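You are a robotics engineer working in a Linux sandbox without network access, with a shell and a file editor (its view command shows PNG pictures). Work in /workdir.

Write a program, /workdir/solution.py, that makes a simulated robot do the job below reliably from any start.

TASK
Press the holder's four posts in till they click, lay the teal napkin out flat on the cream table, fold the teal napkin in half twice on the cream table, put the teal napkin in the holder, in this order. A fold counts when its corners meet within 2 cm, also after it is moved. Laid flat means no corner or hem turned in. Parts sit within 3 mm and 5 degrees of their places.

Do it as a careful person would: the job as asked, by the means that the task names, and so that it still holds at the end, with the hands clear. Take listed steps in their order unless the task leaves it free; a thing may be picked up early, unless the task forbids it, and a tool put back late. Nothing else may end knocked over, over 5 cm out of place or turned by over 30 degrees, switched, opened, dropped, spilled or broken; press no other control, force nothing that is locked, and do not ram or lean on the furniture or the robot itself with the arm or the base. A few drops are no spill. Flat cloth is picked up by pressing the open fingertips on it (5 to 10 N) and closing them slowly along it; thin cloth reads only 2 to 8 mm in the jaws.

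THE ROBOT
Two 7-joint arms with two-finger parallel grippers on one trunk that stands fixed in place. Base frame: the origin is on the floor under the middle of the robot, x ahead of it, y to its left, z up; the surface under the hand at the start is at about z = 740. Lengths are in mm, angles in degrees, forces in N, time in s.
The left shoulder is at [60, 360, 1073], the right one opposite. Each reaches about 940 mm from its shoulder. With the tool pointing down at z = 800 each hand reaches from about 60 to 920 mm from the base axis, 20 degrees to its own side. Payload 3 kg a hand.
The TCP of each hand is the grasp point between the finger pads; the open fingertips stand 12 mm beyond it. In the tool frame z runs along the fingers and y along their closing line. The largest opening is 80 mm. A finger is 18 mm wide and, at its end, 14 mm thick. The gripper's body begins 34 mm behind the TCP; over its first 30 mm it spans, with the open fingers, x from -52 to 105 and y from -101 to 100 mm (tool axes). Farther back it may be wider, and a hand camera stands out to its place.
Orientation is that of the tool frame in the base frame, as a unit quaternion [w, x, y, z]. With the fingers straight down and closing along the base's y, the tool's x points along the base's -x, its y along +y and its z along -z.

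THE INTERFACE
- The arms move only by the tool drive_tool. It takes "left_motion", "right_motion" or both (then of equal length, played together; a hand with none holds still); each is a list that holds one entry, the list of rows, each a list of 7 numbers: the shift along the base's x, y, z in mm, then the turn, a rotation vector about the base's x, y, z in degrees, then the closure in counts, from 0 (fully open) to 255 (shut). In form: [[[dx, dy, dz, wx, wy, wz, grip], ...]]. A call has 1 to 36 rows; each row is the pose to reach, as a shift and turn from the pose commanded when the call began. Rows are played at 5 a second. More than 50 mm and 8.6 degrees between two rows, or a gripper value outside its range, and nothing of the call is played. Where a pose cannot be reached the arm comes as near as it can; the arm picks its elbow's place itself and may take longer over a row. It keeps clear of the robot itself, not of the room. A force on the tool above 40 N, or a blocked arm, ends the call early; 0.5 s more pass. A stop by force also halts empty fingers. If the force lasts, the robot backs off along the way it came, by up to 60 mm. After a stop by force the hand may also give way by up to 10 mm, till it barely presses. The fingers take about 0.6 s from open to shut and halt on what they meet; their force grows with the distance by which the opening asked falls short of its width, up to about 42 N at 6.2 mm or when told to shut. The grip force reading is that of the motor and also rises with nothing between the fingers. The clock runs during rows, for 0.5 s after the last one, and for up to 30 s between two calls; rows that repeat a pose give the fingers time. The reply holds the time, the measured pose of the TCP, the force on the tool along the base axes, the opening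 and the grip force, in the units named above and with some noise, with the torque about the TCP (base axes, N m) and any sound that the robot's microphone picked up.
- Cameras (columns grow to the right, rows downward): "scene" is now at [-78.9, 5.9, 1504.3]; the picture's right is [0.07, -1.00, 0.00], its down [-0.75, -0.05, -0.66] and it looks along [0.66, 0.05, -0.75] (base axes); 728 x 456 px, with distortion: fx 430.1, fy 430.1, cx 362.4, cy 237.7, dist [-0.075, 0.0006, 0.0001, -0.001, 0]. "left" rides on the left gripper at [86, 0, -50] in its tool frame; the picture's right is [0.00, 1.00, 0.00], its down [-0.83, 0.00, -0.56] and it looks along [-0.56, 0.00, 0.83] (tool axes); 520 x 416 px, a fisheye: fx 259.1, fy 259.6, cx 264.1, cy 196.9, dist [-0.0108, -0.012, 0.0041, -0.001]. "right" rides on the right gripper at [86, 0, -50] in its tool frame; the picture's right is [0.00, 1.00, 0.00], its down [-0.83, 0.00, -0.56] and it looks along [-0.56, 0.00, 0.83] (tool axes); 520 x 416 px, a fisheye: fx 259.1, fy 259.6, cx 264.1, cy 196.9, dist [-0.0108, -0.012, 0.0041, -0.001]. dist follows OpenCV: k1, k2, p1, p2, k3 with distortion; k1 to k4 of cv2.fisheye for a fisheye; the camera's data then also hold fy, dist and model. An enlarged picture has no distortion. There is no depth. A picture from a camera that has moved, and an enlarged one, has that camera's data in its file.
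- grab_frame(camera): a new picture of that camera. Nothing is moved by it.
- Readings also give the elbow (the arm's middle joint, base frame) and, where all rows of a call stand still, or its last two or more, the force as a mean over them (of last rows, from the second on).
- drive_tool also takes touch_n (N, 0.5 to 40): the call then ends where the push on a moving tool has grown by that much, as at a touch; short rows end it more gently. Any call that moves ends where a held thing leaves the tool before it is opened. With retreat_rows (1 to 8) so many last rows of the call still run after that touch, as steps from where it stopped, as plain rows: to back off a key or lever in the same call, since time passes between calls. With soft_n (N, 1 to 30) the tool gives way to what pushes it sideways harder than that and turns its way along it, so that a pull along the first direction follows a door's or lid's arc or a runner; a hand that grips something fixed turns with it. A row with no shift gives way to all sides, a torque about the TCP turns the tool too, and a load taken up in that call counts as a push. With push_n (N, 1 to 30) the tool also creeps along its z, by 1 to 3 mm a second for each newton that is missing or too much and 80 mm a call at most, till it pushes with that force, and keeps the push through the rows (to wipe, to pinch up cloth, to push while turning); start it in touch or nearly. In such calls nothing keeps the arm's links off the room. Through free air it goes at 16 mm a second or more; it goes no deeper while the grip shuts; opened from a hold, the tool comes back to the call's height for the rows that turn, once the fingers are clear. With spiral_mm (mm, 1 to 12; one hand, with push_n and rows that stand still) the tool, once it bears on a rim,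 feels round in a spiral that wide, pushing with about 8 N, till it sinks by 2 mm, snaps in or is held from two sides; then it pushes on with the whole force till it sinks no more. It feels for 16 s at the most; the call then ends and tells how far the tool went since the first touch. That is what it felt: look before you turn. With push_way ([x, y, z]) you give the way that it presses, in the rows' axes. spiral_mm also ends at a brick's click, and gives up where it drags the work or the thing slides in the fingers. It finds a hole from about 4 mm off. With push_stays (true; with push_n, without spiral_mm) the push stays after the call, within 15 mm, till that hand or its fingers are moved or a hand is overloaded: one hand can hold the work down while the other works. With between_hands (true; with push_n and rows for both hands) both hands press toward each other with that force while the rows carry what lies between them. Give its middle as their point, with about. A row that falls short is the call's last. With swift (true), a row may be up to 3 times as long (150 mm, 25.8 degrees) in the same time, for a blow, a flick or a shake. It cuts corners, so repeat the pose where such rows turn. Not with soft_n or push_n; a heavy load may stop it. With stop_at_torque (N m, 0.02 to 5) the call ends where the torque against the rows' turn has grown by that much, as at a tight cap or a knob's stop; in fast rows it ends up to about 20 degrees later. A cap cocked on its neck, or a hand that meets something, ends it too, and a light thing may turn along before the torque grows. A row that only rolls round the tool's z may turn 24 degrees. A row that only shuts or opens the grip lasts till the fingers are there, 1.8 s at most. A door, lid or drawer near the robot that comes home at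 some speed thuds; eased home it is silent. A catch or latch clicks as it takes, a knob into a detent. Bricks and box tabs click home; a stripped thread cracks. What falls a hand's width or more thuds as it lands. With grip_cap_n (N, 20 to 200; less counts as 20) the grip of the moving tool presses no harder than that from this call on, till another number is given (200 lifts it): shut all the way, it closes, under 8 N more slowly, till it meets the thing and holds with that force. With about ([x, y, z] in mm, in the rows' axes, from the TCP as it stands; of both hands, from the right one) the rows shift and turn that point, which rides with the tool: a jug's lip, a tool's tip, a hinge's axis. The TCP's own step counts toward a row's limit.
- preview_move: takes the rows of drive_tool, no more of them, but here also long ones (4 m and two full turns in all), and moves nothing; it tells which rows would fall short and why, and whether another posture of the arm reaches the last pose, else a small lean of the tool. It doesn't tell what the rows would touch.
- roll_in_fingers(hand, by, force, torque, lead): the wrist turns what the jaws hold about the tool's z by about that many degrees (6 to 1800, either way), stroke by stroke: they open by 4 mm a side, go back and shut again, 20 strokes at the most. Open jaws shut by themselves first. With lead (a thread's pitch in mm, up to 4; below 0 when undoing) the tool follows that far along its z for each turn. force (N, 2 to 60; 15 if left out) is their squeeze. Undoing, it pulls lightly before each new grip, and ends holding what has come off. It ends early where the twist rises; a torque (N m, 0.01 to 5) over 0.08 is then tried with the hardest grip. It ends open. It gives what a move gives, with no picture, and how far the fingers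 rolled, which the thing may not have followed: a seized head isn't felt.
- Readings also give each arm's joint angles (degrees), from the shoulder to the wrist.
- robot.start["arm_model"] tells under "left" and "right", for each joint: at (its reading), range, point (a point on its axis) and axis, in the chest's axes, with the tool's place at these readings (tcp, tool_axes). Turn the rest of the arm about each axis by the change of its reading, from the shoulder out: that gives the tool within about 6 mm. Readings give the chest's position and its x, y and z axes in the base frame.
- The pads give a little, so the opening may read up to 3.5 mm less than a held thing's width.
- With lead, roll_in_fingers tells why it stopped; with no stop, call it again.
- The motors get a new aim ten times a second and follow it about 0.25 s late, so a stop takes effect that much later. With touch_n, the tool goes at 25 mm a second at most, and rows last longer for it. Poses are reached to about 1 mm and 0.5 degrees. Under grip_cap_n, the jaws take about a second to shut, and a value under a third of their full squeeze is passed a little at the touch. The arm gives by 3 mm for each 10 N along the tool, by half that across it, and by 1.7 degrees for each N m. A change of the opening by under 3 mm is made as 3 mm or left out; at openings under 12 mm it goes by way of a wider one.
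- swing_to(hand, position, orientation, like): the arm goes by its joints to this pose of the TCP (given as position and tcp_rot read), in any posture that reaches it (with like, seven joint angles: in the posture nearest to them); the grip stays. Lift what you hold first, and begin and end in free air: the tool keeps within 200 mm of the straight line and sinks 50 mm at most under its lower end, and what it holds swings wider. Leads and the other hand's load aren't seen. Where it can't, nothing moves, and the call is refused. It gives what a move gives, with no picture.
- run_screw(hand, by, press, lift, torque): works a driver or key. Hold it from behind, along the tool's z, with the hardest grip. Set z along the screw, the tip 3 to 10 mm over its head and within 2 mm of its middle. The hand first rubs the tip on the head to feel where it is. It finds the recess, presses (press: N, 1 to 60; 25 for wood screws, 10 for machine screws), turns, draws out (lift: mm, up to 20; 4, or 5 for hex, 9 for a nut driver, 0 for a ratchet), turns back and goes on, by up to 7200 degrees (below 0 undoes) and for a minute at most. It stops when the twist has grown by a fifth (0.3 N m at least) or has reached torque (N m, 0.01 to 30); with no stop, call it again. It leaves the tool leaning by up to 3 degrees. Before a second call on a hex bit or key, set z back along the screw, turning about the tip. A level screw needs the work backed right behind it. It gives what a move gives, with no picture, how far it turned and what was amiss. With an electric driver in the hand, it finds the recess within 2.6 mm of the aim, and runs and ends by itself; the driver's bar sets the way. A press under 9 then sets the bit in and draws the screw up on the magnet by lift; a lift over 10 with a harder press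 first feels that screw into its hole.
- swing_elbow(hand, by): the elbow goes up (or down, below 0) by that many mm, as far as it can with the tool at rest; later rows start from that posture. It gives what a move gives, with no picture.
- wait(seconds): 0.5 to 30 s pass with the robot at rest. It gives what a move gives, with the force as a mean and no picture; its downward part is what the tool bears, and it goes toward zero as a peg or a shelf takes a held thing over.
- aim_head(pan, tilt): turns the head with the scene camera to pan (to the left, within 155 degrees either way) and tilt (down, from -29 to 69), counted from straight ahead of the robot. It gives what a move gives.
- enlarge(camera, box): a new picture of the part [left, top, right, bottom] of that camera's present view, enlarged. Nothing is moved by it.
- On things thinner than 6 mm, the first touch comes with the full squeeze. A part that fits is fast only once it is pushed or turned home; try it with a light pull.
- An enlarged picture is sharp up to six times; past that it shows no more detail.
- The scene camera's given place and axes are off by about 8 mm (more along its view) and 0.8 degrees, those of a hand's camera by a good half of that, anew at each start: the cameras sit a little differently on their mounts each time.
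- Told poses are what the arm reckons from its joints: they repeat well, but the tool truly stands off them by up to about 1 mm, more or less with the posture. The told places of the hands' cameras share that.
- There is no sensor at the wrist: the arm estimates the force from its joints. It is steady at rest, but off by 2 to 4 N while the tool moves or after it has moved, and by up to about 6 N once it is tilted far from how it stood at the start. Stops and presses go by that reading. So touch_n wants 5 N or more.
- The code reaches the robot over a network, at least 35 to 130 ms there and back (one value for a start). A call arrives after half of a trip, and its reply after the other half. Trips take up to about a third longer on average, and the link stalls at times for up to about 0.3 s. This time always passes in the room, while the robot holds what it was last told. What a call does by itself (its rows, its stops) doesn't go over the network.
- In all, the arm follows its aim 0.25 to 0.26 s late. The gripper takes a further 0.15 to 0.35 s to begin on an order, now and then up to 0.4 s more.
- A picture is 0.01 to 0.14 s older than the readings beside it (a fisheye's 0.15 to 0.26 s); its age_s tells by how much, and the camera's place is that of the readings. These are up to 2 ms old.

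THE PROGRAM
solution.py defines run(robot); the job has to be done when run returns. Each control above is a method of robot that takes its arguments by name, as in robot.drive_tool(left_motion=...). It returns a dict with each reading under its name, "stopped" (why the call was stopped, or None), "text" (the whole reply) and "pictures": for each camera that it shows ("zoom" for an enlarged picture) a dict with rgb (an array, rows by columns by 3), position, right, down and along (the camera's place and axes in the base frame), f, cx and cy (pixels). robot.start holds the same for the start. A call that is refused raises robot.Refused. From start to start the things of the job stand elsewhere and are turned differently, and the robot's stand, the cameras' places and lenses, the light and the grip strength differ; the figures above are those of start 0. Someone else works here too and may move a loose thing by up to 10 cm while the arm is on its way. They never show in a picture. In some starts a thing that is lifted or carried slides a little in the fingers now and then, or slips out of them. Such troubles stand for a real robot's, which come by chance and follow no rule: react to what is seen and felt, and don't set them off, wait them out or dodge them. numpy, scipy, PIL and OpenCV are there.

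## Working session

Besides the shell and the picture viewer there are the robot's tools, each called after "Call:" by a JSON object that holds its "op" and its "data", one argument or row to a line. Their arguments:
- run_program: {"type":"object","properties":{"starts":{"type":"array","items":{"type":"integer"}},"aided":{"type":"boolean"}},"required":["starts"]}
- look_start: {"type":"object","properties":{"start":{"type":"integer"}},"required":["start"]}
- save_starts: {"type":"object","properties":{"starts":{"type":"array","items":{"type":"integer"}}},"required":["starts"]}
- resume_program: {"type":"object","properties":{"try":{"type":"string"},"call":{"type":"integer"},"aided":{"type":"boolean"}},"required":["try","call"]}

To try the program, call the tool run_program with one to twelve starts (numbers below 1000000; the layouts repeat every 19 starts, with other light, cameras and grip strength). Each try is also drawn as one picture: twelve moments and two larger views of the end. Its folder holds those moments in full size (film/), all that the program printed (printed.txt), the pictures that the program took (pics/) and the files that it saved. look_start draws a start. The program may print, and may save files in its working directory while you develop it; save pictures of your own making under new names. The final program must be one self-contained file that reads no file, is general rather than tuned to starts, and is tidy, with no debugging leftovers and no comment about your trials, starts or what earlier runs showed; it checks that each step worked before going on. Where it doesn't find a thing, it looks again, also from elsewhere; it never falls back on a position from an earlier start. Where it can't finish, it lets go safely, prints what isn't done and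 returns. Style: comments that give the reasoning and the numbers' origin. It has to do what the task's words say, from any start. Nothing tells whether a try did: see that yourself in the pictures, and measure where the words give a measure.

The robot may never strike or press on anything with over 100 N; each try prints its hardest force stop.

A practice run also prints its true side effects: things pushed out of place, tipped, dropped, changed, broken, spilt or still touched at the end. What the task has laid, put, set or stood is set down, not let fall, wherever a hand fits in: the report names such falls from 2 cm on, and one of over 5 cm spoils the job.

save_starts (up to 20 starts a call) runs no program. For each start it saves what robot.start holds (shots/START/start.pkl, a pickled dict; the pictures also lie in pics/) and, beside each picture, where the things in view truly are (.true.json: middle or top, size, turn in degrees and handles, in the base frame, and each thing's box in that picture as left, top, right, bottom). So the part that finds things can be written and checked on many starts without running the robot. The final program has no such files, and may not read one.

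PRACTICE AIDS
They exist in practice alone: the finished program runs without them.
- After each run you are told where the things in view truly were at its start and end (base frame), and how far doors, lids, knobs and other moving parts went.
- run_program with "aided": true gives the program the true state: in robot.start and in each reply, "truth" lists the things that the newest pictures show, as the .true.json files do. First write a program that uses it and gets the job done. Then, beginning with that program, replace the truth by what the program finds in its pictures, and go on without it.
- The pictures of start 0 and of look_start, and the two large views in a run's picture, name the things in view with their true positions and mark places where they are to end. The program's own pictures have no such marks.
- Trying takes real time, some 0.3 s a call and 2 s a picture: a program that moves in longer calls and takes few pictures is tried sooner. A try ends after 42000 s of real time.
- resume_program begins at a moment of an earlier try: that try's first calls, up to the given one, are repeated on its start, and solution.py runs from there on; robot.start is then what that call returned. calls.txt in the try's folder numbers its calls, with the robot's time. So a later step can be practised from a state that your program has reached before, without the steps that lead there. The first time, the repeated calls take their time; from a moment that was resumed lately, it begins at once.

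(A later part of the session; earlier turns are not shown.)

```bash
cd /workdir && wc -l src/*.py && cat src/g_napkin.py
```

```text
   382 src/a_core.py
   300 src/b_vision.py
    63 src/base0.py
    29 src/build.py
   327 src/c_room.py
   468 src/d_posts.py
    34 src/dev.py
   175 src/e_shape.py
   410 src/f_cloth.py
   535 src/g_napkin.py
    38 src/h_main.py
    13 src/layouts.py
    28 src/sheet.py
    26 src/x1.py
    31 src/x2.py
     8 src/x3.py
    24 src/x4.py
   202 src/x5.py
     0 src/z0.py
    15 src/z1.py
    24 src/z10.py
    17 src/z11.py
     8 src/z12.py
     5 src/z13.py
     3 src/z14.py
    36 src/z15.py
    29 src/z16.py
    10 src/z17.py
     3 src/z18.py
     4 src/z19.py
    93 src/z2.py
    27 src/z20.py
    55 src/z21.py
   110 src/z22.py
    61 src/z23.py
    66 src/z24.py
    73 src/z25.py
    66 src/z26.py
    65 src/z27.py
    18 src/z28.py
    59 src/z29.py
    74 src/z3.py
    76 src/z30.py
    33 src/z31.py
    45 src/z32.py
    72 src/z33.py
    75 src/z34.py
    99 src/z35.py
   111 src/z36.py
    28 src/z37.py
    40 src/z38.py
   122 src/z39.py
    47 src/z4.py
     7 src/z40.py
    15 src/z41.py
    16 src/z42.py
    17 src/z43.py
    12 src/z44.py
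    21 src/z45.py
    15 src/z46.py
    67 src/z47.py
   183 src/z48.py
    63 src/z5.py
    53 src/z6.py
    45 src/z6h.py
    55 src/z7.py
     3 src/z8.py
    19 src/z9.py
   190 src/z99.py
    14 src/zcom.py
    54 src/zdev.py
  5611 total
# ---- Steps 2 to 4: the napkin ----

STRETCHES = (420.0, 380.0, 340.0)   # corners are held about 320 apart along a hem, 450 across the middle
CREASE_FLAP = 25.0      # so much of the folded napkin turns up whole into the jaws; more would buckle
CREASE_JAWS = 40.0      # the finger that rakes then comes down 15 mm beyond the crease
MARGIN = 12.0           # the first fold leaves so much of the lower half bare, for a hand to take it by
SLANT = -55.0           # the way in which the first fold is laid; both arms still reach round it
TEAL_AREA = (NAPKIN - LINE) ** 2
POINTED = 46.0          # 14 mm behind its tip an open corner is 30 to 39 wide, one that is turned in over 50
WHOLE = 0.71            # a hem turned in leaves its cells under this share; the fingers' ridges take them to 0.75
PASSABLE, ASKEW = 20.0, 50.0
NEAREST_X = 310.0       # the hands fold up no closer to the trunk
LEFTMOST_LANE = 165.0   # farther left the arms come too close as they turn the napkin
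LOW_REACH = 810.0       # from the shoulder, with as much lean as keeps the hand's camera off the table
# By what the napkin is held: how far it then trails, how deep it hangs, and (way to go, height) at the end of laying it.
LANDING = ((55, 32), (22, 9), (0, 8))
LAYS = {"tip": (440.0, 415.0, LANDING), "tips": (345.0, 318.0, LANDING), "hem": (370.0, 336.0, ((70, 50), (0, 30)))}
# A brisk start, as (way gone, height over the hem's touch) row by row. The cloth swings back by some 30 degrees
# in a quarter of its period of 1 s; coming down so, even a creased hem trails and does not tuck under.
FLING = np.array([(0, 10), (145, -10), (243, -118), (320, -200)])
OVERHANG = 70.0         # three times as deep as a tuck; from about 130 on the napkin would slide off the table
# Laying down the strip that hangs doubled, as (way to go, height, lean). Its halves spread like a tent;
# fingers that point back take the front one behind the vertical, so that it trails too.
DOUBLED_LAY = ((235, 200, -40), (235, 170, -40), (135, 110, -40), (65, 48, -40), (40, 27, -29), (20, 12, -18), (0, 10, -6))
# Laying the folded napkin in the holder, as (place from its middle, height, lean). The corners pass over the posts.
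LOADING = ((-70, 245, -40), (-84, 170, -40), (14, 110, -40), (48, 48, -40), (62, 27, -29), (72, 13, -18), (80, 13, -12))


class Napkin:
    """Lays the napkin flat, folds it twice and puts it in the holder."""

    def __init__(self, room):
        self.room, self.rig, self.hands = room, room.rig, Hands(room)
        self.near, self.far = room.table[0] + np.array([-0.5, 0.5]) * TABLE_SIZE[0]
        self.hem_x = max(self.near + 30, 430.0)     # from a near hem that lies here the left hand can lift it high
        self.laid = None    # where the hands last let go, and the way they were going
        self.tried = []     # (hand, place) of the pinches made so far
        self.chance = np.random.default_rng(0)

    @property
    def spot(self):
        """Where the first fold is made: at 655 mm both wrists are well bent, if the far wall leaves room."""
        x = min(655.0, self.room.table[0] + 35)
        return np.array([x, max(x - 575, self.room.table[1] + 32)])

    def clear_lane(self):
        """Slides the holder to the table's right edge; the work is done between it and the block."""
        room = self.room
        room.slide_holder(np.array([750.0, room.table[1] - TABLE_SIZE[1] / 2 + 142,
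                                    90 * round(room.holder[2] / 90)]), 15.0, 8.0)
        room.refind_block()
        right = placed(rectangle(HOLDER_SIDE, HOLDER_SIDE), room.holder)[:, 1].max()
        left = placed(rectangle(*BLOCK_SIZE), room.block)[:, 1].min()
        room.lane = min(right + 280, max((right + left) / 2, left - 225), LEFTMOST_LANE)
        log("lane", round(self.room.lane), "near", round(self.near), "between", round(right), round(left)); dump_state(room)  # DEV

    def see(self, tag="", level=TABLE_Z + 2):
        """The napkin's outline from the head, which turns if it has to search."""
        room = self.room
        room.park()
        for aim in HEAD_AIMS:
            view, cream = room.look_from(aim), room.cream["scene"]
            rough = Outline(view, cream, room.table, level)
            if rough.found:
                low, high = rough.points.min(0) - 60, rough.points.max(0) + 60
                view = self.rig.enlarge(view, [(x, y, level) for x in (low[0], high[0]) for y in (low[1], high[1])])
                outline = Outline(view, cream, room.table, level)
                if outline.found:
                    keep(room, tag, view); log("SEE", tag, "#%d" % (len(SAVED) - 1), outline.box.round(), round(outline.length), round(outline.width), "fill", round(outline.fill, 3), "cell", outline.cells[[15, 7, 3]].round(2).tolist(), "area", round(outline.area / 1000), "C", sum(t.true for t in outline.tips), told(self.rig), "t", round(self.rig.now["time_s"]))  # DEV
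                    return outline
        raise Trouble("the napkin is not to be seen")

    def sight(self, outline, pinches, poses):
        """Hovers, and returns each hand's view and the shift that it calls for; None if that fails."""
        if not self.hands.hover(pinches, poses):
            log("  hover failed", self.hands.poses())  # DEV
            return None
        views, shifts = {}, {}
        for hand, pinch in pinches.items():
            view, cream = self.room.look(hand), self.room.cream[hand]
            shift, agreement = outline.shift_to(view, cream, pinch.place)
            keep(self.room, "hover", view, hand); log("  shift", hand, shift, round(agreement, 2))  # DEV
            if agreement < 0.3:     # it has been moved; flat cloth in its place scores 0.8 and more, a heap 0.5
                return None
            found = pinch.corner and find_corner(view, cream, pinch.corner[0] + shift, *pinch.corner[1:], 26.0)
            if pinch.corner: log("  end", hand, found and found[0] - pinch.corner[0], found and near_truth(self.rig, found[0], *pinch.corner[1:]))  # DEV
            views[hand], shifts[hand] = view, found[0] - pinch.corner[0] if found else shift
        return views, shifts

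    def lay_way(self, hold, end, ahead, grip):
        """The way that lays the hanging cloth down behind the hands, which stop at `end`.

        Where there is room, they go farther than it is long, which draws it straight.
        """
        (length, hang, last), angle = LAYS[grip], wrap(angle_of(ahead), 180)
        for lead in (140, 110, 80, 55, 30, 10, -15, -30)[0 if hold.gap else 3:]:
            start = end - (length + lead) * ahead
            if start[0] > NEAREST_X and self.hands.passable([hold.poses(start, TOUCH_Z + hang + 35, angle)]):
                break
        first = FLING * [min(1.0, (length + lead - 80) / FLING[-1, 0]), 1] if hold.gap else ((0, 5), (lead + 25, -55))
        marks = [(length + lead - gone, hang + z) for gone, z in ((0, 35), *first)] + list(last)
        return [hold.poses(end - back * ahead, TOUCH_Z + z, angle) for back, z in marks]

    # -- laying it flat --

    def is_pointed(self, place, out, brush=False):
        """Whether a hand sees the corner near that place lie open; if it may, it brushes a blunt one and looks again."""
        room = self.room
        for brushed in (not brush, True):
            stroke = self.hands.stroke(place, out)
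            if stroke is None:
                log("  no stroke", place)  # DEV
                break
            hand, lookout, way = stroke
            room.park([OTHER[hand]])
            room.travel(hand, lookout, rest=1)
            view = room.look(hand)
            found = find_tip(view, room.cream[hand], place, out)
            keep(room, "corner", view, hand); log("  corner", hand, place.astype(int), found and (found[0].astype(int), found[1]), corner_truth(self.rig, view, place))  # DEV
            if found is None:
                break
            way, place = [pose.moved(at(found[0] - place, 0)) for pose in way], found[0]
            if found[1] < POINTED:
                return True
            if brushed or not all(room.clear(hand, pose, 0.0) for pose in way):
                break
            room.travel(hand, way[0].at_height(TRAVEL_Z))
            self.hands.brush(hand, way)
        return False

    def trailed(self, place):
        """How far behind the hands a place lay when they last let go."""
        return 0.0 if self.laid is None else (self.laid[0] - place) @ self.laid[1]

    def slide(self, outline, *legs):
        """Slides the lying napkin through each leg's stops (x, y, angle of the hands); returns its outline then, or None."""
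        hands, ways = self.hands, [self.hands.glide_way(leg) for leg in legs]
        self.room.park()
        if not (all(ways) and hands.passable(sum(ways, [])) and self.rig.can_follow(hands.approach(ways[0][0]) + sum(ways, []))):
            log("  no glide", legs, [bool(w) for w in ways])  # DEV
            return None
        if self.sight(outline, {hand: Pinch(pose.p[:2], pose.yaw, GLIDE_JAWS) for hand, pose in ways[0][0].items()}, ways[0][0]):
            self.laid = None
            for way in ways:
                hands.glide(way)
            return self.see("slid")
        return None

    def scrape(self, outline):
        """Hangs the near hem over the table's edge and draws it back, which opens whatever is tucked under there.

        The fingers stand near the hem that leads, for cloth pleats if more than about 130 mm of it is pushed.
        """
        (right, _), (far_right, _), (far_left, _), (left, _) = outline.corners()
        hem, angle = (left.place + right.place) / 2, wrap(angle_of(left.place - right.place) - 90)
        depth, lane = dist(hem, (far_left.place + far_right.place) / 2) - 100, self.room.lane
        log(" scrape")  # DEV
        return self.slide(outline, [(*(hem + 125 * heading(angle)), angle), (self.near - OVERHANG + 125, lane, 0)],
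                          [(self.near - OVERHANG + depth, lane, 0), (self.hem_x + depth, lane, 0)])

    def turn(self, outline, way):
        """Turns the napkin by a quarter, with the fingers on a diagonal, which keeps it square."""
        start, x, y = wrap(outline.box[2], 90) - 45 * way, self.hem_x + NAPKIN / 2, self.room.lane - 10
        log(" turn", way)  # DEV
        return self.slide(outline, [(*outline.box[:2], start), (x, y, 0), (x, y, 45 * way)])

    def mend(self, outline, doubtful):
        """Opens those of its four corners that are doubtful, with their hems; returns the outline, or None if that fails."""
        def is_sound(k, brush=False):
            tip, out = outline.corners()[k]
            log("  quarter", k, round(outline.quarter_share(tip.place, out), 2))  # DEV
            return outline.quarter_share(tip.place, out) > WHOLE and self.is_pointed(tip.place, out, brush)

        flawed, scraped = [doubt and not is_sound(k) for k, doubt in enumerate(doubtful)], [False] * 4
        while outline and any(flawed):
            # Hem k ends at corner k: the near one, the right one and so on. Of equal needs, the least turn wins.
            needs = {k: int(flawed[k - 1]) + int(flawed[k]) for k in (0, 3, 1, 2) if not scraped[k]}
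            if not any(needs.values()):
                return None
            hem = max(needs, key=needs.get)
            if hem == 0:
                # The brush is for what is turned in on top; it comes second, as it would set the crease of a tuck.
                outline, scraped[0] = self.scrape(outline), True
                for k in (0, 3):
                    flawed[k] = bool(outline) and flawed[k] and not is_sound(k, True)
            else:
                way = -1 if hem == 1 else 1
                outline, flawed, scraped = self.turn(outline, way), list(np.roll(flawed, way)), list(np.roll(scraped, way))
        return outline and self.see("mended")

    def lay_flat(self):
        """Takes the napkin up and lays it down till it lies flat, and returns its outline."""
        grip = None
        for _ in range(40):
            outline = self.see("s0")
            nearly = grip == "hem" or outline.cells[15] > 0.78 and outline.area > 0.96 * TEAL_AREA
            if outline.area > 0.78 * TEAL_AREA and outline.fill > 0.85:
                # Corners that were held by their tips are left ridged; the next hold, by a hem, sees to those.
                mended = self.mend(outline, [nearly or self.trailed(tip.place) > 190 for tip, _ in outline.corners()])
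                outline = mended or self.see("s0b")
                if nearly and mended and outline.cells[15] > WHOLE and outline.area > 0.95 * TEAL_AREA:
                    log('FLAT')  # DEV
                    return outline
            for _, grip, pinches, way in self.moves(outline):
                if self.spread(outline, grip, pinches, way):
                    break
            else:
                raise Trouble("no part of the napkin can be reached")
        raise Trouble("the napkin would not lie flat")

    def tip_worth(self, tip):
        """How likely a tip is one of the napkin's corners; they hang lowest, so they trail when it is laid down."""
        return ((3.0 if tip.true else np.interp(tip.opening, (60, 100, 140), (1.6, 1.0, 0.2)))
                + np.interp(self.trailed(tip.place), (70, 220), (0, 2)))

    def pair_worth(self, outline, a, b):
        """How likely two tips are the ends of one hem; from those the napkin hangs flat."""
        span, line = dist(a.place, b.place), unit(b.place - a.place)
        worth = self.tip_worth(a) + self.tip_worth(b) + np.interp(span, (150, 340, 390, 430), (0, 1.5, 1.5, -3))
        # Between opposite corners the outline is much longer than a hem.
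< truncated lines 294-337 >
...ng(130) if grip == "tip" else way * heading(0), np.array([600.0, lane])

        def end(hold):
            if way < 0:
                return np.array([self.hem_x + 20 * (grip != "hem"), lane + 160 * (grip == "tip")])
            reach = SHOULDER["right"][0] + math.sqrt(LOW_REACH ** 2 - (lane - hold.gap / 2 - SHOULDER["right"][1]) ** 2)
            return np.array([min(reach, max(815, self.near + 400), self.far - 125), lane])

        def lift(hold):
            return hold.lift_way(middle, high)

        def lay(hold, gap=0.0):
            hold.gap = hold.gap and max(hold.gap, gap)
            return [hold.poses(middle, high)] + self.lay_way(hold, end(hold), ahead, grip)

        poses = hands.plan(pinches, lambda hold: lift(hold) + lay(hold, STRETCHES[-1] if grip == "tips" else 295))
        if poses is None:
            return False
        log(" move", grip, way, {h: p.place.astype(int) for h, p in pinches.items()})  # DEV
        self.tried += [(hand, pinch.place) for hand, pinch in pinches.items()]
        sights = self.sight(outline, pinches, poses)
        if sights is None:
            return True
        poses = shifted(poses, sights[1])
        hands.pinch(poses)
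        for hand, pose in poses.items():
            deeper = pose.moved(at(12 * unit(outline.middle - pose.p[:2]), 0))
            if not hands.holds(hand) and pinches[hand].free and self.room.clear(hand, deeper, 56.0):
                hands.pinch({hand: deeper}, 56.0)
        if all(map(hands.holds, poses)) and hands.carry(lift(Hold(hands.poses())), 200):
            hands.untwist()
            if grip == "tips":
                hands.draw_taut(next((gap for gap in STRETCHES if hands.passable(lay(Hold(hands.poses()), gap))), 320), 8.0)
            else:
                hands.draw_taut(Hold(hands.poses()).gap + 40, 3.0)
            log("  hang", round(Hold(hands.poses()).gap), [self.rig.width(h) for h in poses])  # DEV
            self.laid, down = (end(Hold(hands.poses())), ahead), lay(Hold(hands.poses()))
            if grip == "tip":
                hands.carry(down[1:2], 150, rest=4) and hands.carry(down[2:], 150)
            elif hands.carry(down[1:2], 150) and hands.fling(down[2:6]) and hands.carry(down[6:], 150) and grip == "hem":
                hands.iron_out()
                return True
        hands.let_go()
        return True

    # -- folding --

    def take(self, poses, patch=None):
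        """Pinches, and lets go again unless all hold and the left hand sees that patch of table bared of every layer."""
        hands = self.hands
        held = hands.pinch(poses)
        probe(hands, "held")  # DEV
        if held and patch is not None:
            hands.shift(40 * UP, speed=100, rest=1)
            view = self.room.look("left")
            left_behind = teal_in(view, self.room.cream["left"], patch).mean()
            keep(self.room, "behind", view, "left"); SAVED[-1]["patch"] = patch; log("  left behind", round(left_behind, 2))  # DEV
            held = left_behind < 0.6
        if not held:
            hands.unpinch(poses)
        return held

    def take_hem(self, outline, route):
        """Takes up the near hem by its corners, if a route then leads on; True if both hands hold."""
        out, reach = outline.side(180)
        along = {hand: SIDE[hand] * left_of(out) for hand in HANDS}
        pinches = {hand: hem_pinch(outline.box[:2] + reach * out - NAPKIN / 2 * along[hand], -out, along[hand]) for hand in HANDS}
        poses = self.hands.plan(pinches, route)
        sights = poses and self.sight(outline, pinches, poses)
        if not sights: log("  no edge", poses, {h: self.hands.stances(h, p) for h, p in pinches.items()})  # DEV
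        return sights and self.take(shifted(poses, sights[1]))

    def take_across(self, outline, ahead, behind, route, **options):
        """Takes up all layers along the line that has so much of the cloth behind it; True if both hands hold."""
        line, length = left_of(ahead), min(2 * behind, 2 * outline.side(angle_of(ahead))[1])
        rim = outline.box[:2] + outline.side(angle_of(line))[1] * line + (behind - length / 2) * ahead
        pinches = crease_pinches(rim, ahead, **options)
        poses = self.hands.plan(pinches, route)
        sights = poses and self.sight(outline, pinches, poses)
        if not sights:
            log("  no middle", poses)  # DEV
            return False
        views, shifts = sights

        def edge(hand, guess, inward):
            return find_edge(views[hand], self.room.cream[hand], guess, inward)

        across = edge("left", rim - 0.6 * (behind - length / 2) * ahead, -line)
        across = (shifts["left"] @ line if across is None else -across) * line
        for hand, depth in (("left", 45), ("right", 140)):
            rear, front = (edge(hand, rim - depth * line + s * ahead, way * ahead) for s, way in ((-behind, 1), (length - behind, -1)))
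            if rear is None or front is None:
                along = shifts[hand] @ ahead
            elif length > 1.5 * behind:     # the two ends' errors cancel
                along = (rear - front) / 2
            else:                           # the crease may stand up, so it only sets bounds
                along = np.clip(rear, *(length - behind - front + np.array([-8, 1])))
            shifts[hand] = across + along * ahead
            log("  ends", hand, rear, front, round(length), along)  # DEV
        C = corners(self.rig); log("  middle", C is not None and ((C[:, :2] - rim - shifts["left"]) @ np.array([ahead, line]).T).round().astype(int).tolist())  # DEV
        return self.take(shifted(poses, shifts), level_grid(rim + across, -line, ahead, (14, 30), (-5, 5)))

    def arc(self, hold, hem, ahead, foot):
        """The last quarter of a fold, up to 30 mm over the lower half, which lies `ahead` of its hem.

        The fingertips end `foot` short of that hem, and keep inside the circle that would draw the cloth taut.
        """
        marks = [[NAPKIN / 2, 4] + (NAPKIN / 2 - foot - slack) * heading(turn)
                 for turn, slack in ((102, 26), (119, 26), (135, 22), (151, 12), (164, 10))] + [(foot + 1, 30)]
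        return [hold.poses(hem + s * ahead, TOUCH_Z + z, wrap(angle_of(ahead), 180)) for s, z in marks]

    def fold_over(self, way, hem, ahead, foot):
        """Goes that way and on along the arc; True if the hands still hold at its end.

        The hands' cameras see where the lower half's corners have come to lie, and the arc is set by that.
        """
        hands, hold = self.hands, Hold(self.hands.poses())
        for part, speed in ((slice(0, 3), 140), (slice(3, 4), 100), (slice(4, 5), 70)):
            if not hands.carry(way + self.arc(hold, hem, ahead, foot)[part], speed, rest=2):
                return False
            way, line, middles = [], left_of(ahead), {}
            for hand in HANDS:
                view, out = self.room.look(hand), SIDE[hand] * line
                found = find_corner(view, self.room.cream[hand], hem + NAPKIN / 2 * out, ahead, -out, 50.0)
                keep(self.room, "arc", view, hand); log("  lying", hand, found and ((found[0] - NAPKIN / 2 * out - hem) @ np.array([ahead, line]).T, near_truth(self.rig, found[0], ahead, -out)))  # DEV
                if found is not None:
                    middles[hand] = found[0] - NAPKIN / 2 * out
            if len(middles) == 2:
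                # The ends are a side apart along the line, so what they differ by square to it is the hem's turn.
                ahead = unit(ahead - line * ((middles["left"] - middles["right"]) @ ahead) / NAPKIN)
            hem = np.mean(list(middles.values()), 0) if middles else hem
        return hands.carry(self.arc(hold, hem, ahead, foot)[5:], 70)

    def fold_first(self, outline):
        """Lifts the napkin by its near hem, lays its lower half down aslant, and comes back over that.

        Aslant, because the hands can't stand behind each other as close as the second fold would need.
        """
        hands, ahead, foot = self.hands, heading(SLANT), HEM_INSET + MARGIN
        foot += np.random.default_rng(int(self.rig.now['time_s'] * 10)).choice([-3, 0, 3]); log(' foot', foot)  # DEV
        hem, hang = self.spot - NAPKIN / 4 * ahead, LAYS["hem"][1]

        def lead(hold):
            return next((s for s in (-140, -120, -100) if hold.poses(hem + s * ahead, TOUCH_Z + hang + 35, SLANT)), -80)

        def run_up(hold):   # more than half is laid down; rolling that back keeps the upper half taut
            marks = [*FLING[:3] + [lead(hold), hang], (NAPKIN / 2 + 38, NAPKIN / 2 - 62)]
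            return [hold.poses(hem + s * ahead, TOUCH_Z + z, SLANT) for s, z in marks]

        def lift(hold):
            return hold.lift_way(hem + lead(hold) * ahead, TOUCH_Z + hang + 35, SLANT)

        def route(hold):    # the cameras have to be on the side of the lower hem
            return max(map(abs, hold.yaws.values())) < 45 and lift(hold) + run_up(hold) + self.arc(hold, hem, ahead, foot)

        if self.take_hem(outline, route):
            if hands.carry(lift(Hold(hands.poses())), 180):
                hands.untwist()
                hands.draw_taut(Hold(hands.poses()).gap + 40, 3.0)
                probe(hands, "hang")  # DEV
                way = run_up(Hold(hands.poses()))
                if hands.fling(way[:3]) and self.fold_over(way[3:], hem, ahead, foot):
                    return hands.iron_out()
            hands.let_go()

    def fold_second(self, outline):
        """Lifts the strip by its middle, so that it hangs doubled, and lays it down.

        An end of two layers could only be taken by a deep loop, which would leave its corners creased.
        """
        hands, end = self.hands, np.array([620.0, min(160.0, self.room.lane + 90)])    # the holder needs the room on its right

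        def lay(hold):
            return [hold.poses(end - [back, 0], TOUCH_Z + z, 0, lean) for back, z, lean in DOUBLED_LAY]

        def lift(hold):
            return hold.lift_way(end - [130, 0], TOUCH_Z + DOUBLED_LAY[0][1])

        # The left fingers press on the lower half's bare margin and the right ones on the first crease, so both
        # layers buckle. From wider jaws the ridge comes flat-topped and falls over to one side.
        if self.take_across(outline, outline.side(0)[0], NAPKIN / 2, lambda hold: lift(hold) + lay(hold),
                            depths=(9, 168), tilt=10, jaws=47.0, push=9.0):
            hold = Hold(hands.poses())
            if hands.carry(lift(hold) + lay(hold)[:1], 120, rest=4):
                probe(hands, "hang")  # DEV
                hands.carry(lay(hold)[1:], 90)
                probe(hands, "down")  # DEV
            hands.let_go()

    def strip_misfit(self, outline):
        """About how far the corners are from meeting: each half sticks out by half of it."""
        return max(abs(outline.length - 367), 2 * abs(outline.width - 180), 400 * (0.945 - outline.fill))

    def square_misfit(self, outline):
        return max(2 * abs(outline.length - 192), abs(outline.width - 180), 400 * (0.945 - outline.fill))

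    # -- into the holder --

    def fetch_holder(self, outline):
        """Slides the holder to where both hands reach all of it, with room for the right one between it and the napkin."""
        room = self.room
        room.slide_holder(np.array([max(535.0, self.near + 125), outline.points[:, 1].max() - NAPKIN / 2 - 55 - HOLDER_SIDE / 2,
                                    90 * round(room.holder[2] / 90)]), 15.0, 8.0)

    def load(self, outline):
        """Takes the folded napkin by its second crease, and lays it down between the posts.

        The crease springs up a little, so one finger can push it upright against the other, which pins the layers.
        """
        hands, holder, (out, _) = self.hands, self.room.holder, outline.side(0)
        angle, depths = wrap(holder[2], 90), (10, 152)
        depths = (10, np.random.default_rng(int(self.rig.now['time_s'] * 10)).choice([142, 154, 166])); log(' depths', depths)  # DEV

        def lay(hold):
            return [hold.poses(holder[:2] + s * heading(angle), HOLDER_Z + TIP + z, angle, lean) for s, z, lean in LOADING]

        def lift(hold):
            return [hold.poses(hold.middle - 90 * out, HOLDER_Z + TIP + LOADING[0][1], hold.angle)]

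        if self.take_across(outline, out, NAPKIN / 2 - CREASE_FLAP + CREASE_JAWS / 2, lambda hold: lift(hold) + lay(hold),
                            depths=depths, tilt=12, jaws=CREASE_JAWS, sweep=-CREASE_JAWS / 2 * out, rocks=True, push=6.0):
            hold = Hold(hands.poses())
            if hands.carry(lift(hold) + lay(hold)[:1], 130, rest=4):
                probe(hands, "hang")  # DEV
                hands.carry(lay(hold)[1:], 90)
            probe(hands, "down")  # DEV
            hands.let_go()

    def is_loaded(self, outline):
        own = own_places(outline.points, self.room.holder)
        return np.abs(own).max() < 125 and outline.length < 205 and outline.width > 145 and outline.fill > 0.88

    def halve(self, outline, fold, misfit):
        """Makes a fold and checks it; returns the folded napkin's outline, or None if it has come out wrong."""
        area = outline.area
        for _ in range(3):
            fold(outline)
            outline = self.see(fold.__name__)
            gaps(self.rig, fold.__name__, outline.side(0)[0])  # DEV
            if outline.area < 0.92 * area:     # else it has not been got hold of
                break
        log(" misfit", round(misfit(outline)))  # DEV
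        if misfit(outline) < (24 if fold == self.fold_first else 30): return outline  # DEV
        return outline if misfit(outline) < PASSABLE else None

    def put_in_holder(self, outline):
        """True once the folded napkin is seen to lie between the posts."""
        for _ in range(3):
            self.fetch_holder(outline)
            outline = self.see("fetched")
            if self.square_misfit(outline) > ASKEW:
                break
            self.load(outline)
            outline = self.see("loaded", HOLDER_Z + 4)
            gaps(self.rig, "loaded", heading(0))  # DEV
            if self.room.level_at(outline.middle) > TABLE_Z:
                return self.is_loaded(outline)
            outline = self.see()
        return False

    def run(self):
        """Where a step has failed its check, it all begins again with laying the napkin flat."""
        for _ in range(5):
            self.clear_lane()
            outline = self.halve(self.lay_flat(), self.fold_first, self.strip_misfit)
            outline = outline and self.halve(outline, self.fold_second, self.square_misfit)
            if outline and self.put_in_holder(outline):
                return
            outline = self.see()
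            if self.room.level_at(outline.middle) > TABLE_Z:
                self.hands.heap_aside(outline, [])
        raise Trouble("the napkin is not folded and in the holder")
```

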